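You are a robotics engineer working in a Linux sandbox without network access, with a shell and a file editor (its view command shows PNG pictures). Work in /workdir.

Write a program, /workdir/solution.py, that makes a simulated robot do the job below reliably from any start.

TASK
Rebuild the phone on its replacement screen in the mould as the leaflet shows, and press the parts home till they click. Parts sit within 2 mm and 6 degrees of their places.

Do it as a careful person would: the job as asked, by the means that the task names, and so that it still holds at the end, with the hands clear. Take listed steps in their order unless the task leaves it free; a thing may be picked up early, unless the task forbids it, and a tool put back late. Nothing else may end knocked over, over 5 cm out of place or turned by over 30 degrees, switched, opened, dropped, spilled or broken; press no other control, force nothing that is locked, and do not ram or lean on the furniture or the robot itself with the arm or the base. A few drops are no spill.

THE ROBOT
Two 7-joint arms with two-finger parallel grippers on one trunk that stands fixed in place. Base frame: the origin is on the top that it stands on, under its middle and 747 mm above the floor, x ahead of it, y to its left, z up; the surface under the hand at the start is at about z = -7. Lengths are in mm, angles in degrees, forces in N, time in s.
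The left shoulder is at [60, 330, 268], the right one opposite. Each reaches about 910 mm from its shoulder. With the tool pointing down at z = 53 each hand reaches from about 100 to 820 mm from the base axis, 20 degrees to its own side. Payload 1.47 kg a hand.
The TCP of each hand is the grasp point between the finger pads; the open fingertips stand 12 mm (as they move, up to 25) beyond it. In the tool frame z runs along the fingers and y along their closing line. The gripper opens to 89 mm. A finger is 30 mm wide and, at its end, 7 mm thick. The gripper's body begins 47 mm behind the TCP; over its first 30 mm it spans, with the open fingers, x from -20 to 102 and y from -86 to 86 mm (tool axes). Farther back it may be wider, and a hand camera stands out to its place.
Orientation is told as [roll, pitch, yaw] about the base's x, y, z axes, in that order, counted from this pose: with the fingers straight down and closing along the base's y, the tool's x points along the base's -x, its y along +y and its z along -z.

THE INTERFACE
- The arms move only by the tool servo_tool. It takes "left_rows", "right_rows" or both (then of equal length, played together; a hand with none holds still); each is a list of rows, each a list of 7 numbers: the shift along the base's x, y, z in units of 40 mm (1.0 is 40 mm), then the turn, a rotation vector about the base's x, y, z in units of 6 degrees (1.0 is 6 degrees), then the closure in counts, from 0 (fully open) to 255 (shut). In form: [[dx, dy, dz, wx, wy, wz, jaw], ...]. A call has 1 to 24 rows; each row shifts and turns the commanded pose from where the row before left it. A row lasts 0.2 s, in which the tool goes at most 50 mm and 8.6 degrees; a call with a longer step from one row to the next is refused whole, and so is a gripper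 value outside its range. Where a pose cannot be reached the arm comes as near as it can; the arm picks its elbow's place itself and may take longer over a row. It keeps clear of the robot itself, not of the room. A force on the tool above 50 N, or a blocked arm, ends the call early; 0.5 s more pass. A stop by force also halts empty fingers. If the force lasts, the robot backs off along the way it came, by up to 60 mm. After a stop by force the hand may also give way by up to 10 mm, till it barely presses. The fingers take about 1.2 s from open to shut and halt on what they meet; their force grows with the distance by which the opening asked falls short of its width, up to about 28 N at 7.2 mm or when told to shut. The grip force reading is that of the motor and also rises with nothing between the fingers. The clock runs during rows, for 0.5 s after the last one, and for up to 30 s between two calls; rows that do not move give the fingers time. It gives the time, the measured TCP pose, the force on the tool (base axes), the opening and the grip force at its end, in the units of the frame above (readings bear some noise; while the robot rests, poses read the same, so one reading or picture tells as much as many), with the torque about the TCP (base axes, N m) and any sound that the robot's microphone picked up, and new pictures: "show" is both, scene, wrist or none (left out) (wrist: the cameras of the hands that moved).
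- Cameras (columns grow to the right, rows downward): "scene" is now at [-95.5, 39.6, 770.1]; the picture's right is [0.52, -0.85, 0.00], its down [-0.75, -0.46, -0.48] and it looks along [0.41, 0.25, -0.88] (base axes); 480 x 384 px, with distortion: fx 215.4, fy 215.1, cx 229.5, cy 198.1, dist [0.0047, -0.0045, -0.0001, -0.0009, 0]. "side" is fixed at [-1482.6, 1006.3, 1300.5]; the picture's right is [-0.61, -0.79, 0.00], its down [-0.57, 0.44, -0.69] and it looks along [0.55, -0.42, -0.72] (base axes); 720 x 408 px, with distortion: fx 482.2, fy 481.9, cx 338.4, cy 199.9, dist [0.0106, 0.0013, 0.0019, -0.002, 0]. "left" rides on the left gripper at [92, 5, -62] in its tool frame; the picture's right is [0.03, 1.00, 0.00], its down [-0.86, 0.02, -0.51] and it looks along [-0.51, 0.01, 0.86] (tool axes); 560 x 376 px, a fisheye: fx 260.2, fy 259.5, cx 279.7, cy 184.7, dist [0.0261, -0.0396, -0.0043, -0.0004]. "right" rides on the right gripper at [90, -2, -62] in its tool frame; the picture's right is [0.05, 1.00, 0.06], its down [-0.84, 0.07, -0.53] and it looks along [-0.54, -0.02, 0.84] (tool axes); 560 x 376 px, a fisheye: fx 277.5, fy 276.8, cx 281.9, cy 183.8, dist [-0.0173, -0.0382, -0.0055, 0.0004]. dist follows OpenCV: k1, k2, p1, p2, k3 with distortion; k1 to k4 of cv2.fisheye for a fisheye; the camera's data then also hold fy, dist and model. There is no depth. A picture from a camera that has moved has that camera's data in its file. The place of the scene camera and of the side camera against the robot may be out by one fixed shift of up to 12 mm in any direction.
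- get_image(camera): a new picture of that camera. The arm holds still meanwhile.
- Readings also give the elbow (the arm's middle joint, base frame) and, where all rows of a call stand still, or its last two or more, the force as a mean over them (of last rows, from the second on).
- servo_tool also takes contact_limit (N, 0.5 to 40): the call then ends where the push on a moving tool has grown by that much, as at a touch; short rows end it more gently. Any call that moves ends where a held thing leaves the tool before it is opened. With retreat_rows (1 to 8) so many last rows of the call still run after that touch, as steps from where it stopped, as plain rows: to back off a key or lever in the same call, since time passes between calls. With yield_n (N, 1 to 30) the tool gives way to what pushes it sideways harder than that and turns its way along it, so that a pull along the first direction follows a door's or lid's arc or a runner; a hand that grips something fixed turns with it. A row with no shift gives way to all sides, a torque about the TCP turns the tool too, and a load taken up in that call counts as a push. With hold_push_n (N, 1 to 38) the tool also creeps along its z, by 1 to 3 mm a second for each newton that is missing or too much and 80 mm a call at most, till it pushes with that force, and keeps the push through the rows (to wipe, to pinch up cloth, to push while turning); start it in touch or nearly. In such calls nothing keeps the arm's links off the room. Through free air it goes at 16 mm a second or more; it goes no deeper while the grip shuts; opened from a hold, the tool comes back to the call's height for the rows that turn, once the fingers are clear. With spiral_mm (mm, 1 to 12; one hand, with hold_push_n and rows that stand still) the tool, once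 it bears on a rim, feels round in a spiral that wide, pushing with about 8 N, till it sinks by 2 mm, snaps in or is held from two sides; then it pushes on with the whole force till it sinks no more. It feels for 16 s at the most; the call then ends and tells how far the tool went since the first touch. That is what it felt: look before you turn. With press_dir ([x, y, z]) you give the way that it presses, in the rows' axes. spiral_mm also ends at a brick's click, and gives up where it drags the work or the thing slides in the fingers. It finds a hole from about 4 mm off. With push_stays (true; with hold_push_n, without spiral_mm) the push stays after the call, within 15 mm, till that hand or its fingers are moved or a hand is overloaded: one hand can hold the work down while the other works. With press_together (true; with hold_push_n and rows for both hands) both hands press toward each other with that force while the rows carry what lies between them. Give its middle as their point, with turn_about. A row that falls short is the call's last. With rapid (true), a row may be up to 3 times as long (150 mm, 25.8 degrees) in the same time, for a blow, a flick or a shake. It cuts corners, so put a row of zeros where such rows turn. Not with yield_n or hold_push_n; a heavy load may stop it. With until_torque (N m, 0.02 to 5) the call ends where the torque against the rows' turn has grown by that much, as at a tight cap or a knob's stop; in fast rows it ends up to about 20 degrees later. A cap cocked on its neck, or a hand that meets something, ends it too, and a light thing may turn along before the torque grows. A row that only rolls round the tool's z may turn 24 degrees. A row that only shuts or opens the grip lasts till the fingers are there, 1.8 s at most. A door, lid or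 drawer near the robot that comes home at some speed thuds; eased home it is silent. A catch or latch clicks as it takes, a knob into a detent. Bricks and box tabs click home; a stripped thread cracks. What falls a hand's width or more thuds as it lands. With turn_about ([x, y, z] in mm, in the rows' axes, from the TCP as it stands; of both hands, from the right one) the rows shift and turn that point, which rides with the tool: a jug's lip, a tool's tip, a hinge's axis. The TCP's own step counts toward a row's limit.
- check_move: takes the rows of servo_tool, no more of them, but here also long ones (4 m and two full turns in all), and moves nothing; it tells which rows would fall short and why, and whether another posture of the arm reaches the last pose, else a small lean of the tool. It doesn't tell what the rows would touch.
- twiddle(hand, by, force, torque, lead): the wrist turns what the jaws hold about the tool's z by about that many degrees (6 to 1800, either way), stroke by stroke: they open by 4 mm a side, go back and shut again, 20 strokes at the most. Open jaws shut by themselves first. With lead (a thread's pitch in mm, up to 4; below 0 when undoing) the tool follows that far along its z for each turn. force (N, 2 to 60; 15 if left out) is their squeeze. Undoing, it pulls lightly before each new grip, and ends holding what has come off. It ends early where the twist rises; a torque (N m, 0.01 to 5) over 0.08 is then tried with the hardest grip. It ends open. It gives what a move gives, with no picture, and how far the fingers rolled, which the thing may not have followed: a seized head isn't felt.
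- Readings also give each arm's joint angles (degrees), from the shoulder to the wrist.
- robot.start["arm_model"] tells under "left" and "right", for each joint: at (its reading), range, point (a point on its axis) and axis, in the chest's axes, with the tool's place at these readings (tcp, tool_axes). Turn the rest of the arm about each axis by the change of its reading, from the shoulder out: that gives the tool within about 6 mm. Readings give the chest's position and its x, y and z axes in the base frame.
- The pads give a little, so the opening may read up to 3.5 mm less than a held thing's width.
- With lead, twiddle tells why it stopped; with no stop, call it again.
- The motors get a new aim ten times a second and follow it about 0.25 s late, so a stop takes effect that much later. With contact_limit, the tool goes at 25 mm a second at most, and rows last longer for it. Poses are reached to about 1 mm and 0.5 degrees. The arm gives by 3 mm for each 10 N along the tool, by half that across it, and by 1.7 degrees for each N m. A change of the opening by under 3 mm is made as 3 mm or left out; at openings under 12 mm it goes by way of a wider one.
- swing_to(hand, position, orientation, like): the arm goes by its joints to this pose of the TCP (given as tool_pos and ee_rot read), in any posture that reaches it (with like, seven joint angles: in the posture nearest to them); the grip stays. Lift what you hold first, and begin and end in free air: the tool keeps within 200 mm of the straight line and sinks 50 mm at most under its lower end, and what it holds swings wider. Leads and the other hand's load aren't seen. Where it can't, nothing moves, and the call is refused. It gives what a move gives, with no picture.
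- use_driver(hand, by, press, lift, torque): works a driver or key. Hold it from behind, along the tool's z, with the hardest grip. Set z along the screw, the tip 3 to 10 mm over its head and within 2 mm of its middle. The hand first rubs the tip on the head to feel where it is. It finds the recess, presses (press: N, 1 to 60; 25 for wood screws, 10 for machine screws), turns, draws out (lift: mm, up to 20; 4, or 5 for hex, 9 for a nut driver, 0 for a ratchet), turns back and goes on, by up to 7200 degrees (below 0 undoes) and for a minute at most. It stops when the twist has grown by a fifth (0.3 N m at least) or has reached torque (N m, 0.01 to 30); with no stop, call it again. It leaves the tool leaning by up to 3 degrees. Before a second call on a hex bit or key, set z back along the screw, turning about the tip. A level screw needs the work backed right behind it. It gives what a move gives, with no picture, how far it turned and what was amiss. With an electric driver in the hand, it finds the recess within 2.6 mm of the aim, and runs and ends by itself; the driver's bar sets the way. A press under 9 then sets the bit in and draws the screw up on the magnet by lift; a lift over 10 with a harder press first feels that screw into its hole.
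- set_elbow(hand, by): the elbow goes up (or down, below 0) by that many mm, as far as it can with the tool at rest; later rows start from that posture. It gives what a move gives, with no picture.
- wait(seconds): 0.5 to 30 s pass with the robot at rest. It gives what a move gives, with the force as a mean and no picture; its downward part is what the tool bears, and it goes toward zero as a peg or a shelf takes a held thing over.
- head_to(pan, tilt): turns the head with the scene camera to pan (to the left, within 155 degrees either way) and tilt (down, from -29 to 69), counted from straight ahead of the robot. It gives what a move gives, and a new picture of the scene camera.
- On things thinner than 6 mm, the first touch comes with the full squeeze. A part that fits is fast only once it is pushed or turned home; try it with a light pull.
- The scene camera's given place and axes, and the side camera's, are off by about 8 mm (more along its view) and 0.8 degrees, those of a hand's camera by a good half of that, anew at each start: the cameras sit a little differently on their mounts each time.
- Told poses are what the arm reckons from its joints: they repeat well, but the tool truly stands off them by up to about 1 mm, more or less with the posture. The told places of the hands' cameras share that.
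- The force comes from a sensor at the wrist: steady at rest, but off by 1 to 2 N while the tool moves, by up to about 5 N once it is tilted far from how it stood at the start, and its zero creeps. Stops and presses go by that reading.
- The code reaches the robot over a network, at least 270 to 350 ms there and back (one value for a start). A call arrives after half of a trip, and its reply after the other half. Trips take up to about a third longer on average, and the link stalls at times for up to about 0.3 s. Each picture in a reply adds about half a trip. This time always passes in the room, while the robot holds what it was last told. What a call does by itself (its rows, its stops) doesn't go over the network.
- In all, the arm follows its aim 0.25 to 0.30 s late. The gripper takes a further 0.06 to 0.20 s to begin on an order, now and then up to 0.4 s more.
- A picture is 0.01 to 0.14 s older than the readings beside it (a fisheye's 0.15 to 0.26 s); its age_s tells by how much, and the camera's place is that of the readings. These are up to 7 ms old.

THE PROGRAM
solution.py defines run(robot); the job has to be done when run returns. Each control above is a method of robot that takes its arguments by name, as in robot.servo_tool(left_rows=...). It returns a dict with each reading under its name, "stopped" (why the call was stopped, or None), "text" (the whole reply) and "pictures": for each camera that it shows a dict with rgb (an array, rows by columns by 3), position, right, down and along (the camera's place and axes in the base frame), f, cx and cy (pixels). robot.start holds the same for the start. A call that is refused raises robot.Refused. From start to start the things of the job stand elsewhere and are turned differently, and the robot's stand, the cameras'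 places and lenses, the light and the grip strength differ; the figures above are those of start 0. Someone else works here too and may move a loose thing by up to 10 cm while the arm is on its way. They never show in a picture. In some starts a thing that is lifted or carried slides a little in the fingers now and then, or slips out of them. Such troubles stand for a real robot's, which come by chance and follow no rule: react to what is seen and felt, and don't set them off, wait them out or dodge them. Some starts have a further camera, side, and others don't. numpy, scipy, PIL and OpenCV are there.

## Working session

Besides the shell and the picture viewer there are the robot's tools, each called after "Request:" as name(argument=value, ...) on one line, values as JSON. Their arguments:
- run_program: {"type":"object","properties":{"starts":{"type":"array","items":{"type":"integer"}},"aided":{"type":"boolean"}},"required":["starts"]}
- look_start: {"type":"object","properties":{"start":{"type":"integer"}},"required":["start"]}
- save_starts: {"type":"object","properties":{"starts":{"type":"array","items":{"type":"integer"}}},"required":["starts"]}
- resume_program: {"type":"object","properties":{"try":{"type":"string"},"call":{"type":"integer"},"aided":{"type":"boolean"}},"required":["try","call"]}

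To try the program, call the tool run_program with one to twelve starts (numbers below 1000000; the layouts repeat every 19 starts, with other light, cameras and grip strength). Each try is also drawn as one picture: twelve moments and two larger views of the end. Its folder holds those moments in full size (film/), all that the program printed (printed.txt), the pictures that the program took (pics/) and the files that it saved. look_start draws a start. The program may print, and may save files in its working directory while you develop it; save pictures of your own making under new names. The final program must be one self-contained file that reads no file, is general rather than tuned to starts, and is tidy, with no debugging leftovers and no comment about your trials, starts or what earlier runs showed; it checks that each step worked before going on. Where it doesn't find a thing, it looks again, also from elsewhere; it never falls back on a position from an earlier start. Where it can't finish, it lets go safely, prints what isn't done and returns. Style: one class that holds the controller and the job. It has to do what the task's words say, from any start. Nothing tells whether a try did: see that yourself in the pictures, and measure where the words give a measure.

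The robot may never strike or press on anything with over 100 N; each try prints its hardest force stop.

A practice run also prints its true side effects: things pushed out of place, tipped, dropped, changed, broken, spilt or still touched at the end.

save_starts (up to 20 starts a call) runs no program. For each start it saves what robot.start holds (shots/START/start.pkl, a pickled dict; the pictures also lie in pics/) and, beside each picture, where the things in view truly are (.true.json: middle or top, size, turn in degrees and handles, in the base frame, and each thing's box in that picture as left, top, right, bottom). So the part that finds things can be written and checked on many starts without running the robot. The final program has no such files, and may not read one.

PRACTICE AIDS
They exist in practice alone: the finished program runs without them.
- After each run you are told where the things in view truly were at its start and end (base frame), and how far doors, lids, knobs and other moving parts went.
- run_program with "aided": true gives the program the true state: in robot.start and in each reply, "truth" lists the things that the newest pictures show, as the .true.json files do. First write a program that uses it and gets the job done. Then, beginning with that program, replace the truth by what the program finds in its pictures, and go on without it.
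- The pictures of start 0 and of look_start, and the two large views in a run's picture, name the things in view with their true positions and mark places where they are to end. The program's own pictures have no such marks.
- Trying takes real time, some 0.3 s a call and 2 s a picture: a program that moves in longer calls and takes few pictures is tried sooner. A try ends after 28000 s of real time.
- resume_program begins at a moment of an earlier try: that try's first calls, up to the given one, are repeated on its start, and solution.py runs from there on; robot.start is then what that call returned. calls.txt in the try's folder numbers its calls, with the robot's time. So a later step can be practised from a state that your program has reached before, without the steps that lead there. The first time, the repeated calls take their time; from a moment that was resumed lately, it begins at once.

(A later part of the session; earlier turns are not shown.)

```bash
cd /workdir && cat src/p4_motion.py src/p5_find.py
```

```text
    # ---- Arms ----

    def tool(self, hand):
        """The measured pose of a TCP; its axes are those of the base when the fingers point down at yaw 0."""
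        axes = Rotation.from_euler("xyz", self.reading[hand + "_ee_rot"], degrees=True).as_matrix()
        return pose_at(self.reading[hand + "_tool_pos"], axes=axes)

    def opening(self, hand):
        return float(self.reading[hand + "_gripper_width"])

    def force(self, hand):
        return np.array(self.reading[hand + "_force"], float)

    def joints(self, hand):
        return np.array(self.reading[hand + "_joint angles"], float)

    def shoulder(self, hand):
        return np.array(self.robot.start["arm_model"][hand]["point"][0][:2], float)

    def polar(self, hand, position):
        """The distance and the bearing of a place from a shoulder."""
        x, y = np.asarray(position)[:2] - self.shoulder(hand)
        return float(np.hypot(x, y)), float(np.degrees(np.arctan2(y, x)))

    def around(self, hand, distance, bearing, z):
        return np.r_[self.shoulder(hand) + distance * turn([0, 0, bearing])[:2, 0], z]

    def wrist_for(self, hand, pose):
        """The angle of the last joint that a pose takes with the elbow up, counted like a yaw."""
        return wrap(yaw_of(pose) - self.polar(hand, pose[:3, 3])[1] + 180)

    def wrist_now(self, hand):
        joint = SIDE[hand] * self.joints(hand)[6]
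        return joint + wrap(self.wrist_for(hand, self.aim[hand]) - joint)

    def note(self, reply):
        """Keeps the readings of a reply, and whether a clip was heard."""
        self.reading = reply
        self.clicked |= any(sound in str(reply.get("heard")) for sound in ("snap", "click"))
        for line in reply["text"].split("\n"):  # DEV
            if not line.startswith(("left_", "right_", "chest", "head", "clock", "stops so far")) and "joints allow" not in line and "as much as was asked" not in line:  # DEV
                print("     |", reply["clock"], line.replace("the force on the tool changed by as much as was asked; the commanded pose now lies on the row's line, as far along as the tool got", "touch")[:260])  # DEV
        return reply

    def rows_to(self, hand, poses):
        rows, last = [], self.aim[hand]
        for pose in poses:
            spin = Rotation.from_matrix(pose[:3, :3] @ last[:3, :3].T).as_rotvec(degrees=True)
            rows.append([float(v) for v in np.r_[(pose[:3, 3] - last[:3, 3]) / 40, spin / 6]] + [self.jaw[hand]])
            last = pose
        return rows

    def play(self, hand, poses, show=None, **options):
        """Takes a hand through poses, one a row. Tells whether it got to the last."""
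        for first in range(0, len(poses), 24):
            chunk = poses[first:first + 24]
            if show and first + 24 >= len(poses):
                options["show"] = show
            reply = self.note(self.robot.servo_tool(**{hand + "_rows": self.rows_to(hand, chunk)}, **options))
            self.aim[hand] = chunk[-1].copy()
            short = "out of reach" in reply["text"] and np.abs(between(chunk[-1], self.tool(hand))).max() > 1.5
            if reply["stopped"] or short:
                self.aim[hand] = self.tool(hand)
                return False
        return True

    @staticmethod
    def line(start, end, stride):
        """Poses that lead straight from one pose to another."""
        twist = between(start, end)
        count = int(max(np.linalg.norm(twist[:3]) / stride, np.linalg.norm(twist[3:]) / min(8.0, stride))) + 1
        return [moved(start, twist * k / count) for k in range(1, count + 1)]

    def wrist_room(self, hand, wrist, margin=0.0):
        """The nearest place to a given one where a wrist has room beside both arms' bases."""
        for arm, nearest in ((OTHER[hand], NEAREST_OTHER), (hand, NEAREST)):
            distance, bearing = self.polar(arm, wrist)
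            wrist = self.around(arm, max(distance, nearest + margin), bearing, wrist[2])
        return wrist

    def leaned_in_reach(self, hand, pose):
        """A pose leaned about its fingertips away from an arm's base, as far as the wrist needs there."""
        pivot = carry(pose, (0, 0, -22))
        for _ in range(3):
            wrist = carry(pose, (0, 0, WRIST_HEIGHT))
            axis = np.cross(unit(wrist - pivot), unit(self.wrist_room(hand, wrist, 1.0) - pivot))
            pose = pose_at(pivot, axes=turn(np.degrees(axis))) @ pose_at(-pivot) @ pose
        return pose

    def crossing(self, hand, start, end, wrist, stride):
        """Poses from one pose to another that keep off the arms' bases and the stop of the last joint."""
        bearings = [self.polar(hand, pose[:3, 3])[1] for pose in (start, end)]
        yaws = yaw_of(start) + np.array([0, bearings[1] - bearings[0] + self.wrist_for(hand, end) - wrist])
        track = np.linspace(*[np.r_[carry(pose, (0, 0, WRIST_HEIGHT))[:2], pose[2, 3], yaw,
                                    between(pose_at(pose[:3, 3], yaw), pose)[3:]]
                              for pose, yaw in zip((start, end), yaws)], 101)
        track[:, :3] = [self.wrist_room(hand, place) for place in track[:, :3]]
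        steps = np.diff(track, axis=0)
        effort = np.r_[0, np.cumsum(np.maximum(np.linalg.norm(steps[:, :3], axis=1) / stride
                                               + np.linalg.norm(steps[:, 4:], axis=1) * 4 / stride,
                                               np.linalg.norm(steps[:, 3:], axis=1) / 7.5) + 1e-9)]
        marks = np.linspace(0, effort[-1], int(effort[-1]) + 2)[1:-1]
        poses = []
        for row in np.array([np.interp(marks, effort, column) for column in track.T]).T:
            axes = turn([0, 0, row[3]]) @ turn(row[4:])
            poses.append(pose_at(row[:3] - WRIST_HEIGHT * axes[:, 2] * (1, 1, 0), axes=axes))
        return poses + self.line(poses[-1] if poses else start, end, 1.05 * stride)

    def route(self, hand, goal, height, start=None, stride=40.0):
        """Poses that lead up to a height if need be, across and down to a goal."""
        wrist = self.wrist_now(hand) if start is None else self.wrist_for(hand, start)
        start = self.aim[hand] if start is None else start
        above_start, above_goal = start.copy(), goal.copy()
        above_start[2, 3], above_goal[2, 3] = max(start[2, 3], height), max(goal[2, 3], height)
        poses = self.line(start, above_start, 20.0) if start[2, 3] < height else []
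        poses += self.crossing(hand, above_start, above_goal, wrist, stride)
        return poses + ([above_goal] + self.line(above_goal, goal, 15.0) if goal[2, 3] < height else [])

    def swing(self, hand, pose):
        """Takes an arm by its joints to a pose, with the elbow up."""
        bearing = self.polar(hand, pose[:3, 3])[1]
        like = [-SIDE[hand] * bearing, -15, 0, 140, 0, 55, SIDE[hand] * self.wrist_for(hand, pose)]
        try:
            self.note(self.robot.swing_to(hand=hand, position=[float(v) for v in pose[:3, 3]],
                                          orientation=[0.0, 0.0, yaw_of(pose)], like=[float(v) for v in like]))
        except self.robot.Refused as refusal:
            print("swing refused", refusal)  # DEV
            return False
        self.aim[hand] = self.tool(hand) if self.reading["stopped"] else pose.copy()
        return not self.reading["stopped"]

    def jaws(self, hand, opening):
        jaw = int(round(255 * (1 - opening / FULL_OPENING)))
        if jaw != self.jaw[hand]:
            self.jaw[hand] = jaw
            self.play(hand, [self.aim[hand]] * 2)

    def feel(self, hand, goal, stride=1.0):
        """Moves a hand slowly toward a pose. Tells whether it touched something on the way."""
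        self.play(hand, self.line(self.aim[hand], goal, stride) + [goal] * 2, contact_limit=2.0)
        if not self.reading["stopped"] and np.abs(between(goal, self.tool(hand))).max() > 2.5:
            self.aim[hand] = self.tool(hand)
            raise RuntimeError(f"the {hand} hand does not get to its place")
        return bool(self.reading["stopped"])

    def travel(self, hand, goal, show=None):
        """Takes an empty hand over the work to a pose and lets it come to rest. Tells whether it got there."""
        pad = self.mould[hand][2, 3]
        height = pad + (150 if self.aim[hand][2, 3] > pad + 250 else 47)
        arrived = self.play(hand, self.route(hand, goal, height) + [goal] * (4 if show else 2), show)
        if self.reading["stopped"]:
            raise RuntimeError(f"the {hand} hand was stopped: {self.reading['stopped']}")
        self.drift.append((hand[0], *(self.tool(hand) - self.aim[hand])[:3, 3].round(1).tolist()))  # DEV
        self.trim(hand)
        return arrived

    def trim(self, hand):
        """Draws the reckoned aim toward the pose of a hand at rest in free air, as sums of rows drift."""
        self.aim[hand] = moved(self.aim[hand], between(self.aim[hand], self.tool(hand)) / 2)

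    def shot(self, hand):
        return self.make_shot(hand, self.reading["pictures"][hand], self.tool(hand), self.opening(hand))

    def look(self, hand, goal):
        """A picture from a pose, or from as near to it as the arm gets."""
        if not self.travel(hand, goal, show="wrist"):
            self.play(hand, [self.aim[hand]] * 4, show="wrist")
        return self.shot(hand)

    def on_table(self, points):
        """Places in the mould's axes: x runs along the table, and y back toward the leaflet and the wall."""
        return carry(np.linalg.inv(self.mould[self.working]), points)

    def strain(self, hand, pose):
        """How awkward a pose is for an arm; infinite where it is out of reach."""
        reach, room = (self.polar(arm, carry(pose, (0, 0, WRIST_HEIGHT)))[0] for arm in (hand, OTHER[hand]))
        wrist = abs(self.wrist_for(hand, pose))
        if not NEAREST < reach < FARTHEST or room < NEAREST_OTHER or wrist > 165:
            return np.inf
        body = carry(pose, [(-120, 0, 60), (-60, 0, 60), (0, 25, 30), (0, -25, 30)])
        gap = min(self.polar(arm, point)[0] for arm in HANDS for point in body[1:])
        excess = np.array([tilt_of(pose), reach - 670, 120 - gap, wrist - 120, self.on_table(body[0])[1] - 130])
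        return float(np.maximum(excess, 0) @ (0.12, 0.08, 0.2, 0.04, 0.02))

    def parking(self, hand, places):
        """The cost and the bearing of the best way to keep an arm clear of the other one's work at some places."""
        work = np.concatenate([np.linspace(self.shoulder(OTHER[hand]), place[:2], 8) for place in places])
        now = self.polar(hand, self.aim[hand][:3, 3])[1]
        options = []
        for bearing in SIDE[hand] * np.arange(-60, 111, 10):
            gaps = np.array([np.linalg.norm(work - self.around(hand, distance, bearing, 0)[:2], axis=1).min()
                             for distance in (300, -85)])
            x, y, _ = self.on_table([self.around(hand, 300, angle, 0) for angle in np.linspace(now, bearing, 10)]).T
            excess = np.r_[(300, 220) - gaps, y.max() - max(200, y[0] + 1), abs(x[-1]) - 520, abs(bearing - now)]
            options.append((np.maximum(excess, 0) @ (1 / 15, 1 / 30, 1 / 3, 1 / 100, 1 / 1000), bearing))
        return min(options)

    def park(self, hand, bearing=None):
        """Lifts a hand high over the work, draws it in with its elbow up, and feels its way round to a bearing."""
        now = SIDE[hand] * max(SIDE[hand] * self.polar(hand, self.aim[hand][:3, 3])[1], -60)
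        wrist = float(np.clip(self.wrist_now(hand), -80, 80))
        low, high, aside = (pose_at(self.around(hand, 300, angle, z), angle + 180 + wrist)
                            for angle, z in ((now, 370), (now, 470), (now if bearing is None else bearing, 470)))
        if self.aim[hand][2, 3] < 350:
            self.play(hand, self.route(hand, low, min(self.aim[hand][2, 3] + 40, 370)))
        if np.abs(between(self.aim[hand], high)).max() > 5:
            self.play(hand, self.route(hand, high, 0) + [high] * 2)
        if abs(self.joints(hand)[2]) > 35:
            self.swing(hand, high)
        if np.abs(between(self.aim[hand], aside)).max() > 5:
            self.play(hand, self.route(hand, aside, 0), contact_limit=15.0)
            if self.reading["stopped"]:
                self.play(hand, self.route(hand, high, 0, stride=10.0)[:4])

    def make_room(self, hand, places):
        """Parks the other arm away from where a hand is going to work."""
        self.working = hand
        self.park(OTHER[hand], self.parking(OTHER[hand], places)[1])
        if abs(self.joints(hand)[2]) > 55:
            self.park(hand)

    # ---- Finding things ----

    def record(self, tag, name, shots, **more):  # DEV
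        import pickle  # DEV
        hand = shots[0].camera  # DEV
        self.records.append(dict(tag=tag, name=name, hand=hand, mount=self.mount[hand].copy(), scale=self.scale, gain=self.gain[hand].copy(), clock=self.reading["clock"], mould=self.mould.get(hand), phone=self.phone.copy(), seated=list(self.seated), truth=self.reading.get("truth"),  # DEV
                                 shots=[dict(lens={k: v for k, v in s.lens.items() if k != "rgb"}, tool=s.tool, opening=s.opening, total=int(s.lens["rgb"].sum())) for s in shots], **more))  # DEV
        pickle.dump(self.records, open("records.pkl", "wb"))  # DEV

    def view(self, hand, target, wrist, height=55.0, offset=35.0):
        """A picture of a place from a height, with the camera on the side that an angle of the wrist gives."""
        yaw = self.polar(hand, target)[1] + 180 + wrist
        position = target + turn([0, 0, yaw]) @ (offset, 0, height)
        position[2] = max(position[2], self.mould[hand][2, 3] + 48)
        for arm, nearest, farthest in ((OTHER[hand], NEAREST_OTHER + 45, np.inf), (hand, NEAREST + 5, FARTHEST - 35)):
            distance, bearing = self.polar(arm, position)
            position = self.around(arm, np.clip(distance, nearest, farthest), bearing, position[2])
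        return self.look(hand, pose_at(position, yaw))

    def two_views(self, hand, target):
        side = 1 if self.wrist_now(hand) > 0 else -1
        return [self.view(hand, target, side * wrist) for wrist in (80, -80)]

    def nearer_hand(self, place):
        return min(HANDS, key=lambda hand: self.polar(hand, place)[0])

    def find_mould(self):
        """Finds the mould roughly with the head camera, turning the head and the arms aside if need be."""
        picture = self.robot.start["pictures"]["scene"]
        for pan, bearing in ((0, 10), (35, -20), (-35, 40), (0, 60), (None, None)):
            shot = self.make_shot("scene", picture)
            for peak in self.search(shot, "mould", np.array([280, 0, 15.0]), 520, 6):
                match = self.fit([shot], self.model("mould"), peak.pose, (20, 20, 0.01, 0.01, 0.01, 10), (1, 1))
                print("scene", match.pose[:3, 3].round(), round(yaw_of(match.pose)), round(match.likeness, 2))  # DEV
                if match.likeness > VERY_LIKE:
                    self.mould = {hand: match.pose.copy() for hand in HANDS}
                    return
            if pan is not None:
                for hand in HANDS:
                    self.park(hand, SIDE[hand] * bearing)
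                picture = self.note(self.robot.head_to(pan=pan, tilt=62))["pictures"]["scene"]
        raise RuntimeError("the mould was not found")

    def calibrate(self, hand):
        """Measures the mould, its size and the place of a hand's camera together, from all round and by touch."""
        model, centre = self.model("mould"), self.mould[hand][:3, 3].copy()
        self.make_room(hand, [centre])
        self.jaws(hand, FULL_OPENING)
        side = 1 if self.wrist_now(hand) > 0 else -1
        shots = [self.view(hand, centre, side * wrist, height, offset) for wrist, height, offset in
                 ((135, 110, 10), (85, 60, 30), (30, 130, 20), (-30, 60, 10), (-85, 100, 35), (-135, 60, 10))]
        self.mount[hand] = np.eye(4)
        matches = [(shot, self.fit([shot], model, peak.pose, (10, 10, 10, 0.01, 0.01, 8), (6, 3)))
                   for shot in shots for peak in self.search(shot, "mould", centre, 60, 1)]
        print("cal", hand, [round(m.likeness, 2) for _, m in matches], end=" ")  # DEV
        sightings = [(shot.told[:3, :3], match.pose) for shot, match in matches if match.likeness > LIKE]
        if len(sightings) < 2:
            raise RuntimeError(f"the {hand} hand does not see the mould")
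        table = np.vstack([np.c_[np.eye(3), -axes] for axes, _ in sightings] + [0.1 * np.eye(3, 6, 3)])
        places = np.concatenate([pose[:3, 3] for _, pose in sightings] + [np.zeros(3)])
        centre, shift = np.linalg.lstsq(table, places, rcond=None)[0].reshape(2, 3)
        self.mount[hand] = pose_at(shift)
        match = SimpleNamespace(pose=pose_at(centre, yaw_of(sum(pose for _, pose in sightings))))
        for levels in ((6, 4, 2), (1,)):
            match = self.fit(shots, model, match.pose, (12, 12, 12, 0.01, 0.01, 5), levels, calibrate=True, resize=True)
            for shot in shots:
                shot.clear = self.clear_pixels(shot)
        if match.likeness < LIKE:
            raise RuntimeError(f"the {hand} hand does not see the mould")
        self.mould[hand] = match.pose
        self.gain[hand] *= match.gain
        error = self.pad_height(hand) - match.pose[2, 3]
        self.mould[hand] = raised(match.pose, error)
        self.mount[hand][:3, 3] += shots[0].told[2, :3] * error
        print(self.mould[hand][:3, 3].round(2), round(yaw_of(match.pose), 2), between(np.eye(4), self.mount[hand]).round(2), round(self.scale, 4), round(match.likeness, 2))  # DEV
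        self.record("cal", "mould", shots, pose=self.mould[hand])  # DEV

    def pad_height(self, hand):
        """Feels how high the mould's pad is, or its plate where the pad is too near an arm's base."""
        spots = [(self.leaned_in_reach(hand, self.mould[hand] @ pose_at((0, y * self.scale, 50), yaw)), level)
                 for y, level in ((0, 0.0), (40, PLATE), (-40, PLATE)) for yaw in (0, 180)]
        above, level = min(spots, key=lambda spot: self.strain(hand, spot[0]) - spot[1] / 20)
        self.jaws(hand, 0)
        self.travel(hand, above)
        above = self.aim[hand]
        if not self.feel(hand, raised(above, level - 42), 2.0):
            raise RuntimeError(f"the {hand} hand does not feel the mould")
        self.play(hand, [raised(self.tool(hand), 4)] * 3)
        self.feel(hand, raised(self.aim[hand], -9), 0.7)
        height = self.fingertips(self.tool(hand), 0)[:, 2].min() - level * self.scale
        self.travel(hand, above)
        return height

    def survey(self, names, spots):
        """Looks down from over some spots on the table, notes where parts seem to lie, and gives their scores."""
        best = {}
        for x, y in spots:
            centre = carry(self.mould[self.working], (x, y, PEDESTAL))
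            hand = self.nearer_hand(centre)
            self.make_room(hand, [centre])
            self.jaws(hand, FULL_OPENING)
            wrist = 0 if self.polar(hand, centre)[0] < 250 else self.wrist_now(hand).clip(-80, 80)
            shot = self.view(hand, centre, wrist, 170, -10)
            self.record("survey", None, [shot], centre=centre)  # DEV
            for name in names:
                for peak in self.search(shot, name, centre, 170) if best.get(name, 0) < 0.88 else ():
                    score = peak.score - self.doubt(name, peak.pose)
                    if score > best.get(name, 0.4):
                        best[name], self.places[name] = score, peak.pose
        if names: print("survey", {n: (round(best[n], 2), *self.places[n][:2, 3].round().astype(int).tolist(), round(yaw_of(self.places[n]))) for n in best})  # DEV
        return best

    def doubt(self, name, pose):
        """What speaks against a part at a place: that it was looked for there in vain."""
        return 0.15 * sum(np.linalg.norm(place[:2] - pose[:2, 3]) < 20 for place in self.misses[name])

    def backdrop(self, hand, pose):
        """What lies under a part that is at the mould."""
        if np.linalg.norm(pose[:3, 3] - self.mould[hand][:3, 3]) < 150:
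            return self.model("mould", *self.seated), self.mould[hand] @ self.phone
        return None

    def seat(self, hand, name):
        return self.mould[hand] @ self.phone @ pose_at(np.multiply(SEATS[name], self.scale))

    def measure_phone(self, hand, shots):
        """Measures the mould anew, and where the phone lies in its play."""
        built = self.model("mould", *self.seated)
        whole = self.fit(shots, built, self.mould[hand], (1, 1, 0.2, 0.01, 0.01, 0.5), (3, 2))
        if whole.likeness < LIKE:
            print("   mould unlike", round(whole.likeness, 2))  # DEV
            return
        self.mould[hand] = whole.pose
        if "frame" in self.seated:
            phone = self.fit(shots, self.model(*self.seated), whole.pose @ self.phone, (0.7, 0.7, 0.01, 0.01, 0.01, 0.7),
                             (2, 1), (self.model("mould"), whole.pose))
            self.phone = np.linalg.inv(whole.pose) @ phone.pose

    def settle_fit(self, shots, name, guess, spread, backdrop, tilt=(12, 12)):
        """Fits a part at the slope of a guess, or at another slope where that matches clearly better."""
        model = self.model(name)
        levels = (3, 2, 1) if np.ptp(model.corners[:, :2], axis=0).min() > 15 else (2, 1)
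        level = self.fit(shots, model, guess, (*spread[:3], 0.01, 0.01, spread[3]), levels, backdrop)
        sloping = self.fit(shots, model, guess, (*spread[:3], *tilt, spread[3]), (2, 1), backdrop, start=level.pose)
        return sloping if sloping.likeness > level.likeness + 0.03 else level

    def pick_out(self, shots, name, guess, backdrop):
        """The best match of a part anywhere near a guess in two pictures, at any height."""
        model, matches = self.model(name), []
        pad = self.mould[shots[0].camera][2, 3]
        for shot, other in (shots, shots[::-1]):
            eye = self.eye(shot)[:3, 3]
            for peak in self.search(shot, name, guess[:3, 3], 110, 2):
                ray = peak.pose[:3, 3] - eye
                poses = [pose_at(eye + ray * (pad + z - eye[2]) / ray[2], yaw_of(peak.pose))
                         for z in np.arange(MAT, HOVER, 3.0)]
                pose = max(poses, key=lambda pose: self.compare(other, model, pose, 3).likeness)
                matches.append(self.settle_fit(shots, name, pose, (4, 4, 4, 12), backdrop))
        return matches

    def locate(self, hand, name):
        """Measures a part from close by. Tells whether it is about where it was thought to be."""
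        guess = pose_at(self.places[name][:3, 3], yaw_of(self.places[name]))
        self.make_room(hand, [guess[:3, 3], self.mould[hand][:3, 3]])
        shots = self.two_views(hand, guess[:3, 3])
        if self.backdrop(hand, guess):
            self.measure_phone(hand, [self.without(shot, name, guess) for shot in shots])
        backdrop = self.backdrop(hand, guess)
        body = self.model(name).boxes[0].mean(0) * (1, 1, 0) * self.scale
        matches = [self.settle_fit(shots, name, guess @ pose_at(body, yaw) @ pose_at(-body), (4, 4, 4, 15), backdrop)
                   for yaw in (0, SYMMETRY.get(name, 360) / 2)]
        if max(match.likeness for match in matches) < VERY_LIKE:
            matches += self.pick_out(shots, name, guess, backdrop)
        best = max(matches, key=lambda match: match.likeness * match.visible)
        print(" locate", name, hand, [round(m.likeness, 2) for m in matches], "off guess", between(guess, best.pose).round(1), "z", round(best.pose[2, 3] - self.mould[hand][2, 3], 2))  # DEV
        self.record("locate", name, shots, guess=guess, pose=best.pose, likeness=best.likeness)  # DEV
        if best.likeness * best.visible < LIKE:
            self.look_round(name, self.places.pop(name)[:3, 3])
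            return False
        self.places[name] = best.pose
        return np.linalg.norm(best.pose[:2, 3] - guess[:2, 3]) < 25

    def look_round(self, name, last=None):
        """Looks for a lost part round its last place, then all over the mat."""
        if last is not None:
            self.misses[name].append(last)
            x, y, _ = self.on_table(last)
            if self.survey([name], [(x + step, min(y, 60)) for step in (-40, 40)]).get(name, 0) > VERY_LIKE:
                return
        if not self.survey([name], [(x, y) for x in range(-450, 451, 150) for y in (-90, 60)]):
            raise RuntimeError(f"the {name} was not found")
```

```bash
cd /workdir && cat src/p6_job.py
```

```text
    # ---- Planning a grip ----

    def fingertips(self, tool, opening, slack=0.0):
        """Points on the ends of both fingers, and within some slack round them."""
        reach, z = FINGER_WIDTH / 2 + slack / 4, -self.tip_length(opening)
        tip = lattice((-reach, opening / 2 + 0.3, z), (reach, opening / 2 + FINGER_END + slack, z), (21, 9, 1))
        return carry(tool, np.r_[tip, tip * (1, -1, 1)])

    def overlap(self, points, model, pose):
        """How far each of some points would have to rise to be clear of a thing."""
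        local = carry(np.linalg.inv(pose), points)[:, None] / self.scale
        low, high = model.boxes[:, 0], model.boxes[:, 1]
        over = ((local[..., :2] > low[:, :2]) & (local[..., :2] < high[:, :2])).all(-1)
        return np.max((high[:, 2] - local[..., 2]) * over, axis=1, initial=0.0) * self.scale

    def clutter(self, hand, name, points):
        """How far each of some points near a part would have to rise to be clear of all other things.

        The dark trays and their pale pedestals are read from the last close pictures.
        """
        place, pad = self.places[name], self.mould[hand][2, 3]
        things = [(self.model(other), pose) for other, pose in self.places.items()
                  if other != name and apart(pose[:3, 3], place[:3, 3]) < 130]
        things += [self.backdrop(hand, place)] if self.backdrop(hand, place) else []
        rises = [np.zeros(len(points))] + [self.overlap(points, *thing) for thing in things]
        if self.fallen(hand, name):
            at_stand = np.any([(np.abs(carry(np.linalg.inv(stand), points)[:, :2])
                                < self.model(other).corners.max(0)[:2] + 4).all(1)
                               for other, stand in self.stands.items()], axis=0)
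            for level, darkest, palest, where in ((TRAY, 25, 90, True), (PEDESTAL, 78, 255, at_stand)):
                grid = at_height(points[:, :2], pad + level)[None]
                seen = np.concatenate([self.sample(shot, grid, 2)[0] for shot in self.close_shots])
                grey = (np.ptp(seen, axis=-1) < 15) & (darkest < seen[..., 1]) & (seen[..., 1] < palest)
                rises.append((pad + level - points[:, 2]) * (grey.all(0) & where))
        return np.max(rises, axis=0)

    def fallen(self, hand, name):
        """Tells whether a part lies anywhere but level on a pedestal."""
        place = self.places[name]
        return tilt_of(place) > 6 or not -5 < place[2, 3] - self.mould[hand][2, 3] - PEDESTAL < 3

    def floor_under(self, name):
        return carry(self.places[name], self.model(name).corners * self.scale)[:, 2].min()

    def release_pose(self, hand, name, grip, width):
        """The lowest pose that holds a part over its seat and touches nothing, and the part's fall from there.

        Where the hand has to lean, the part's low edge is set over its place and the rest falls flat.
        """
        seat, corners = self.seat(hand, name), self.model(name).corners * self.scale
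        tool = self.leaned_in_reach(hand, seat @ grip)
        gaps = carry(tool @ np.linalg.inv(grip), corners) - carry(seat, corners)
        gaps = gaps[corners[:, 2] == 0]
        tool[:3, 3] -= gaps[gaps[:, 2].argmin()]
        lift = self.overlap(self.fingertips(tool, width, 2.5), *self.backdrop(hand, seat)).max()
        return raised(tool, lift), lift + np.ptp(gaps[:, 2]) / 2

    def grip_pose(self, name, grip, flip, shift, pitch, roll):
        """The tool's pose in a part's axes for one of its grips, leaned so that both pads still hold it."""
        yaw, x, y, width, depth = grip
        tips = pose_at((x * self.scale, y * self.scale, -depth), yaw + flip)
        if shift:
            tips = tips @ pose_at((shift + np.linalg.inv(tips)[0, 3], 0, 0))
        if pitch:
            way = np.sign(pitch)
            span = way * carry(np.linalg.inv(tips), self.model(name).corners * self.scale)[:, 0]
            sink = min(np.ptp(span), 12) / 2 * np.tan(np.radians(abs(pitch)))
            corner = (way * min(span.max() + 1, FINGER_WIDTH / 2), 0, -sink)
            tips = tips @ pose_at(corner, axes=turn([0, pitch, 0])) @ pose_at((-way * FINGER_WIDTH / 2, 0, 0))
        sink = width / 2 * np.tan(np.radians(abs(roll)))
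        return moved(tips, (0, 0, -sink, roll, 0, 0)) @ pose_at((0, 0, self.tip_length(width * self.scale)))

    def ways(self, hand, name):
        """The ways in which a hand can take a part to its seat, the best first."""
        place, seat, fallen = self.places[name], self.seat(hand, name), self.fallen(hand, name)
        parking = self.parking(OTHER[hand], [place[:3, 3], seat[:3, 3]])[0]
        leans = sorted(product(range(-24, 25, 3), range(-9, 10, 3)), key=lambda lean: abs(lean[0]) + 2 * abs(lean[1]))
        found = []
        for (rank, grip), flip, shift in product(enumerate(GRIPS[name]), (0, 180), (0, -10, 10)[:1 + 2 * fallen]):
            width, least = grip[3] * self.scale, np.inf
            for pitch, roll in leans:
                effort = abs(pitch) / 12 + abs(roll) * (0.1 + width / 200)
                if effort + np.hypot(pitch, roll) / 5 > least + 1:
                    continue
                hold, put = self.grip_pose(name, grip, flip, shift, pitch, roll), None
                for spin in range(0, 360, max(SYMMETRY.get(name, 360), 30)):
                    take = place @ pose_at((0, 0, 0), spin) @ hold
                    if self.strain(hand, take) == np.inf:
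                        continue
                    if put is None:
                        put, fall = self.release_pose(hand, name, hold, width)
                    ease = effort + self.strain(hand, take) + self.strain(hand, put)
                    least = min(least, ease)
                    if ease < min(least + 3, np.inf):
                        keys = [(name, rank, (yaw_of(take) + 15) % 180 // 30), (name, rank, hand, flip, shift, spin)]
                        risk = self.risk(hand, name, grip, take) + 1.5 * sum(map(self.tried.count, keys))
                        found.append(SimpleNamespace(cost=ease + risk + fall / 2 + parking + abs(shift) / 15, risk=risk,
                                                     note=(rank, flip, shift, spin, pitch, roll, round(float(fall), 1), round(tilt_of(put))),  # DEV
                                                     keys=keys, grip=hold, take=take, put=put, width=width))
        return sorted(found, key=lambda way: way.cost)

    def risk(self, hand, name, grip, take):
        """What speaks against a grip: that the fingers are held up, or that they would ride over a thin edge."""
        width, depth = grip[3:]
        thickness = self.model(name).corners[:, 2].max()
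        narrow = width == min(other[3] for other in GRIPS[name])
        tips = self.fingertips(take, width * self.scale, 5.0)
        held_up = np.sort(self.clutter(hand, name, tips))[-4]
        if not self.fallen(hand, name):
            return 3 * min(held_up, 4) + (grip != GRIPS[name][0]) * (4 if width < 20 and thickness < 2.5 else 1)
        held_up = max(held_up - 1, self.floor_under(name) - tips[:, 2].min())
        bite = thickness + depth - max(held_up, 0)
        return 3 * np.clip(min(thickness, 3) - bite, 0, 4) + 6 * (bite < 2.6 and not narrow)

    def over(self, hand, tool, opening, height, load=((0, 0, 0),)):
        """A pose shifted up or down till the fingertips, and the corners of a load, are a height over the pad."""
        points = np.r_[self.fingertips(tool, opening), carry(tool, load)]
        return raised(tool, self.mould[hand][2, 3] + height - points[:, 2].min())

    def choose_way(self, hand, name):
        """The best way to take a part that the arm says it can go, if there is one."""
        for way in self.ways(hand, name)[:16]:
            start, end = (self.over(hand, pose, way.width, CARRY) for pose in (way.take, way.put))
            there, back = self.route(hand, start, 0), self.route(hand, end, 0, start)
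            poses = there[::len(there) // 8 + 1] + [start, way.take, start] + back[::len(back) // 10 + 1] + [end, way.put]
            reply = self.robot.check_move(**{hand + "_rows": self.rows_to(hand, poses)})
            if "would fall short" not in reply["text"]:
                print("  way", hand, way.note, round(way.cost, 1), "risk", round(way.risk, 1), "r", round(self.polar(hand, way.take[:3, 3])[0]), round(self.polar(hand, way.put[:3, 3])[0]))  # DEV
                return way
            print("  no way", way.note, len(poses), reply["text"][:200])  # DEV
            self.tried.append(way.keys[1])
        return None

    def resting_poses(self, hand, name, place):
        """The ways in which the shut fingers can rest on the top of a part and on nothing else, the best first."""
        yaw, x, y = PRESSES.get(name, (0, 0, 0))
        model, found = self.model(name), []
        top = carry(place, np.r_[model.boxes[0].mean(0)[:2], model.corners[:, 2].max()] * self.scale)
        for quarter in range(4):
            middle = carry(place, (x * self.scale, y * self.scale, 0)) if quarter % 2 == 0 else top
            pose = pose_at(middle, yaw_of(place) + yaw + 90 * quarter)
            for _ in range(3):
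                pose = self.leaned_in_reach(hand, pose, 7.0)
                tips = self.fingertips(pose, 0)
                lowest = tips[tips[:, 2] < tips[:, 2].min() + 0.3].mean(0)
                pose[:3, 3] += (top - lowest) * ((1, 1, 1) if tilt_of(pose) > 1.5 else (0, 0, 1))
            key = (name, "rest", hand, quarter)
            rubbing = self.clutter(hand, name, self.fingertips(pose, 0, 0.5)).max()
            cost = self.strain(hand, pose) + 3 * min(rubbing, 4) + quarter % 2 + 3 * self.tried.count(key)
            found.append(SimpleNamespace(pose=pose, cost=cost, key=key))
        return sorted(found, key=lambda way: way.cost)

    def open_ground(self, hand, name):
        """A pose near a hemmed-in part to which it can be slid, with more room for the fingers."""
        place, corners = levelled(self.places[name]), self.model(name).corners * self.scale
        floor = raised(place, self.floor_under(name) + 2 - place[2, 3])
        body, room = (carry(floor, lattice(corners.min(0) - margin, corners.max(0) + margin, (15, 15, 1)) * (1, 1, 0))
                      for margin in (0, 14))
        options = []
        for bearing, distance in product(range(0, 360, 30), (10, 17, 25)):
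            step = turn([0, 0, bearing]) @ (distance, 0, 0)
            goal, key = pose_at(step) @ place, (name, "slide", bearing // 60)
            blocked = [np.mean(self.clutter(hand, name, points) > 0) for points in (body + step / 2, body + step, room + step)]
            cost = (np.dot(blocked, (20, 20, 10)) + distance / 50 + 2 * self.tried.count(key)
                    + apart(goal[:3, 3], self.seat(hand, name)[:3, 3]) / 50
                    + apart(goal[:3, 3], self.wrist_room(hand, goal[:3, 3])) / 10)
            options.append((cost, key, goal))
        _, key, goal = min(options, key=lambda option: option[0])
        self.tried.append(key)
        return goal

    # ---- Handling a part ----

    def offset(self, hand, name):
        """How a part lies against its seat: a shift and a rotation vector in the seat's axes."""
        step = np.linalg.inv(self.seat(hand, name)) @ self.places[name]
        yaw = yaw_of(step)
        return between(np.eye(4), step @ pose_at((0, 0, 0), wrap(yaw, SYMMETRY.get(name, 360)) - yaw))

    def at_seat(self, hand, name):
        offset = self.offset(hand, name)
        return np.hypot(*offset[:2]) < 4 and abs(offset[5]) < 15 and np.hypot(*offset[3:5]) < 25

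    def lying(self, hand, name):
        """The pose of a part; at its seat, that one of its like poses which is nearest to the seat's."""
        return moved(self.seat(hand, name), self.offset(hand, name)) if self.at_seat(hand, name) else self.places[name]

    def pick(self, hand, name, way):
        """Takes a part up, and gives the tool's pose in the part's axes."""
        place, fallen = way.take @ np.linalg.inv(way.grip), self.fallen(hand, name)
        opening = max(way.width + 8, 15.0)
        self.tried += way.keys
        self.jaws(hand, opening)
        above = self.over(hand, way.take, opening, HOVER if place[2, 3] < self.mould[hand][2, 3] else CARRY + 9)
        shot = self.look(hand, above)
        match = self.fit([shot], self.model(name), place, (0.5, 0.5, 0.01, 0.01, 0.01, 0.5), (2, 1),
                         self.backdrop(hand, place))
        print("  last look", round(match.likeness, 2), round(match.visible, 2), between(place, match.pose).round(2)[[0, 1, 5]], end=" ")  # DEV
        self.record("pre", name, [shot], guess=place, pose=match.pose, likeness=match.likeness)  # DEV
        if match.likeness < 0.3 or np.abs(between(place, match.pose)).max() > 2.5:
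            raise RuntimeError(f"the {name} is no longer seen where it was")
        touched = self.feel(hand, raised(way.take, 7), 3.0) or self.feel(hand, raised(way.take, -1.5 * fallen))
        if touched and self.tool(hand)[2, 3] - way.take[2, 3] > 6:
            raise RuntimeError(f"something is in the way of the {name}")
        if touched:
            self.play(hand, [self.pushed(hand, self.tool(hand), 2.0)] * 2)
        self.jaws(hand, 0)
        self.play(hand, [self.aim[hand]] * 2)
        grip = np.linalg.inv(place) @ self.tool(hand)
        print("grip", touched, between(way.take, self.tool(hand)).round(2)[:3], round(way.width, 1), self.opening(hand), self.force(hand))  # DEV
        if not -4 < self.opening(hand) - way.width < 2.5:
            raise RuntimeError(f"the fingers missed the {name}")
        slip = between(way.grip, grip)
        return moved(way.grip, slip * (1, 0, 1, 0, 1, 0))

    def bring(self, hand, name, grip, width):
        """Carries a part low over the work till it hangs over its seat, and takes a picture of it there."""
        put, held = self.release_pose(hand, name, grip, width)[0], np.linalg.inv(grip)
        load = carry(held, self.model(name).corners * self.scale)
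        start, end, hover = (self.over(hand, pose, width, height, load)
                             for pose, height in ((self.aim[hand], CARRY), (put, CARRY), (put, HOVER)))
        poses = self.line(self.aim[hand], start, 6.0) + [start]
        poses += self.crossing(hand, start, end, self.wrist_now(hand), 25.0) + [end] + self.line(end, hover, 4.0)
        arrived = self.play(hand, poses + [hover] * 4, show="wrist")
        self.tried = []
        if not arrived or self.opening(hand) < width - 4:
            reached = np.argmin([apart(pose[:3, 3], self.tool(hand)[:3, 3]) for pose in poses])
            self.trails[name] = [(pose @ held)[:3, 3] for pose in poses[reached::-1]]
            del self.places[name]
            raise RuntimeError(f"the {name} did not get to the mould")
        self.places[name] = self.tool(hand) @ held
        self.trim(hand)
        return self.shot(hand)

    def lay_in(self, hand, name, shot, width):
        """Measures a held part and its seat in one picture, lowers the part and lets go of it."""
        guess = self.places[name]
        self.measure_phone(hand, [self.without(shot, name, guess)])
        shot.dimmest = 0.3
        along = np.abs(guess[:3, :3].T @ shot.tool[:3, :3])
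        match = self.settle_fit([shot], name, guess, (*(along @ (2.0, 0.3, 0.3)), 0.7), self.backdrop(hand, guess),
                                tilt=(along @ (1.0, 6.0, 0.0))[:2])
        slid = np.abs(between(guess, match.pose)[:3]).max() > 0.9
        part = match.pose if match.likeness > (0.4 if slid else LIKE) else guess
        print("  held", round(match.likeness, 2), round(match.visible, 2), between(guess, match.pose).round(2), "phone", between(np.eye(4), self.phone).round(2)[[0, 1, 5]], end=" ")  # DEV
        self.record("held", name, [shot], guess=guess, pose=match.pose, likeness=match.likeness)  # DEV
        grip = np.linalg.inv(part) @ shot.tool
        put, fall = self.release_pose(hand, name, grip, width)
        goal = raised(put, 0.5)
        aim = goal.copy()
        for _ in range(5):
            touched = self.feel(hand, raised(aim, max(3.0, self.aim[hand][2, 3] - aim[2, 3])), 3.0) or self.feel(hand, aim, 1.5)
            error = self.tool(hand)[:2, 3] - goal[:2, 3]
            if touched or np.linalg.norm(error) < 0.3:
                break
            aim[:2, 3] -= error / 2
        print("put", _, touched, (self.tool(hand) - goal)[:3, 3].round(2), "fall", round(fall, 1))  # DEV
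        self.let_go(hand)
        self.places[name] = raised(self.seat(hand, name), 1.0)

    def let_go(self, hand):
        """Opens the fingers just enough to free what they hold, and lifts them clear."""
        self.jaws(hand, max(self.opening(hand) + 7, 14.0))
        self.lift_clear(hand)

    def lift_clear(self, hand):
        above = self.over(hand, self.aim[hand], self.opening(hand), CARRY + 9)
        if above[2, 3] > self.aim[hand][2, 3]:
            self.play(hand, self.line(self.aim[hand], above, 6.0))

    def pushed(self, hand, pose, depth):
        """A pose aimed into the work, and a little toward the shoulder, as a loaded arm creeps outward."""
        inward = unit(self.shoulder(hand) - pose[:2, 3])
        return pose_at(np.r_[0.3 * inward, -1] * depth) @ pose

    def touch_top(self, hand, name, place):
        """Sets the shut fingers on a part, and gives the force that they read in free air."""
        way = self.resting_poses(hand, name, place)[0]
        self.tried.append(way.key)
        self.jaws(hand, 0)
        self.travel(hand, self.over(hand, way.pose, 0, CARRY + 2))
        rest = self.force(hand)
        if not (self.feel(hand, raised(way.pose, 6), 3.0) or self.feel(hand, raised(way.pose, -6))):
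            raise RuntimeError(f"the fingers do not feel the {name}")
        self.spot = way.pose  # DEV
        print("  touch", way.key[2:], round(tilt_of(way.pose)), round(way.cost, 1), round(self.tool(hand)[2, 3] - way.pose[2, 3], 2), end=" ")  # DEV
        if self.tool(hand)[2, 3] - way.pose[2, 3] > 5 + tilt_of(place) / 4:
            raise RuntimeError(f"something is in the way of the {name}")
        self.tried.pop()
        return rest

    def slide(self, hand, name, goal, beyond=0.0):
        """Slides a part to a pose, with the fingers resting on its top and going on by some way beyond."""
        place = self.lying(hand, name)
        self.touch_top(hand, name, place)
        start = self.tool(hand)
        end = self.pushed(hand, levelled(goal) @ np.linalg.inv(levelled(place)) @ start, 1.5)
        end[:3, 3] = *(end[:2, 3] + beyond * unit(goal[:2, 3] - place[:2, 3])), start[2, 3]
        self.play(hand, [start] * 3 + self.line(start, end, 1.5) + [end] * 2, hold_push_n=SLIDE_PRESS)
        print("slid", between(start, end).round(1)[[0, 1, 5]], between(start, self.tool(hand)).round(1)[[0, 1, 2, 5]], self.force(hand))  # DEV
        self.aim[hand] = raised(self.tool(hand), -2)
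        self.lift_clear(hand)
        self.aim[hand] = self.tool(hand)
        self.places[name] = goal.copy()

    def press(self, hand, name, limit):
        """Presses a part straight down, harder step by step, till it clicks or the force is at a limit."""
        rest = self.touch_top(hand, name, self.seat(hand, name))
        touch = self.tool(hand)
        for _ in range(16):
            push = self.force(hand) - rest
            if self.clicked or push[2] > limit:
                break
            step = float(np.clip((limit + 2 - push[2]) / 2.6, 1.0, 2.0))
            if not self.play(hand, [pose_at((*0.15 * push[:2], 0)) @ self.pushed(hand, self.aim[hand], step)] * 2):
                break
        print("pressed", (self.force(hand) - rest).round(), (self.tool(hand) - self.spot)[:3, 3].round(2), self.clicked)  # DEV
        self.play(hand, self.line(self.aim[hand], raised(touch, 2), 3.0))
        self.lift_clear(hand)

    def recover(self, hand):
        """Sets down whatever a hand still holds, and lifts the hand clear."""
        if self.jaw[hand] == 255 and self.opening(hand) > 3:
            if self.force(hand)[2] < 4:
                self.feel(hand, self.over(hand, self.aim[hand], self.opening(hand), MAT), 2.0)
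            self.let_go(hand)
        self.lift_clear(hand)

    # ---- The job ----

    def hand_for(self, name):
        """The hand that is best placed for the next thing to do with a part."""
        def cost(hand):
            if self.at_seat(self.working, name):
                effort = self.resting_poses(hand, name, self.seat(hand, name))[0].cost
            else:
                effort = min((way.cost for way in self.ways(hand, name)), default=np.inf)
            return effort + 1.5 * (hand != self.working), self.polar(hand, self.places[name][:3, 3])[0]
        return min(HANDS, key=cost)

    def fetch(self, hand, name):
        """Lays a part in its seat or, where the fingers cannot get round it, slides it into the open first."""
        self.clicked = False
        way = self.choose_way(hand, name)
        if self.fallen(hand, name) and (not way or way.risk > 4):
            self.slide(hand, name, self.open_ground(hand, name))
            self.tried = [key for key in self.tried if key[1] == "slide"]
            return "slid"
        if not way:
            raise RuntimeError(f"the {hand} hand cannot take the {name} to its seat")
        grip = self.pick(hand, name, way)
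        self.lay_in(hand, name, self.bring(hand, name, grip, way.width), way.width)
        return "laid in"

    def advance(self, name, steps):
        """Looks at a part and does the next thing that it needs after some steps. Gives the name of that step."""
        if name not in self.places:
            self.look_round(name)
        hand = self.hand_for(name)
        if not self.locate(hand, name):
            return "looked"
        if not self.at_seat(hand, name):
            return self.fetch(hand, name)
        offset = self.offset(hand, name)
        print("  offset", offset.round(2), "phone", between(np.eye(4), self.phone).round(2)[[0, 1, 5]])  # DEV
        shift = np.hypot(*offset[:2]) + abs(np.radians(offset[5])) * np.abs(self.model(name).corners).max() / 2
        flat = offset[2] < (1.0 if name in UNCLIPPED else 2.3) and np.hypot(*offset[3:5]) < 5
        presses = steps[-2:].count("pressed") * (steps[-1] == "pressed")
        if self.clicked or (presses and name in UNCLIPPED and flat and shift < 1.3):
            return "home"
        if shift > (1.1, 0.6, 0.0)[presses] or abs(offset[5]) > 5:
            beyond = 0.3 + 1.5 * (name in POCKETED and not flat) + 0.7 * steps[-3:].count("nudged")
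            self.slide(hand, name, raised(self.seat(hand, name), 1.0), beyond)
            return "nudged"
        self.press(hand, name, LIGHT_PRESS if name in UNCLIPPED else FULL_PRESS)
        return "pressed"

    def install(self, name, last_step="none"):
        """Works on one part till it is heard to click, or seen to lie flat, in its place."""
        steps, self.clicked, self.tried = [last_step], False, []
        print("==", name, self.reading["clock"])  # DEV
        while steps[-1] != "home":
            if len(steps) > 24:
                self.seated.append(name); self.places.pop(name, None); print("!!!!! NOT SEATED", name); return  # DEV
                raise RuntimeError(f"the {name} would not go home")
            try:
                steps.append(self.advance(name, steps))
            except RuntimeError as setback:
                print(f"Trying again: {setback}.")
                self.recover(self.working)
                steps.append("failed")
        self.seated.append(name)
        del self.places[name]

    def check_loose_parts(self):
        """Sees that the small parts without a clip still lie in their pockets."""
        for name in set(UNCLIPPED) & set(POCKETED):
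            self.seated.remove(name)
            self.places[name] = self.seat(self.working, name)
            self.install(name, "pressed")

    def build(self):
        try:
            for hand in HANDS:
                self.park(hand)
            self.find_mould()
            for hand in sorted(HANDS, key=lambda hand: abs(self.polar(hand, self.mould[hand][:3, 3])[0] - 450)):
                self.calibrate(hand)
                if np.allclose(self.mount[OTHER[hand]], np.eye(4)):
                    self.mould[OTHER[hand]], self.scales[OTHER[hand]] = self.mould[hand].copy(), self.scale
            self.survey()
            for name in ORDER[:-1]:
                self.install(name)
            self.check_loose_parts()
            self.install(ORDER[-1])
        except (RuntimeError, LookupError, self.robot.Refused) as setback:
            print(f"Stopped: {setback}. Not done: {', '.join(name for name in ORDER if name not in self.seated)}.")
            if self.mould:
                self.recover(self.working)
        self.park(self.working)
        print("END", self.reading["clock"], len(self.seated))  # DEV


def run(robot):
    np.set_printoptions(suppress=True, linewidth=200, legacy="1.25")  # DEV
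    import builtins; log = open("log.txt", "w", buffering=1)  # DEV
    def tee(*a, **k): builtins.print(*a, **k, file=log); str(a[0]).startswith(("Trying", "Stopped", "!!!", "END")) and builtins.print(*a)  # DEV
    globals()["print"] = tee  # DEV
    PhoneBuilder(robot).build()
```

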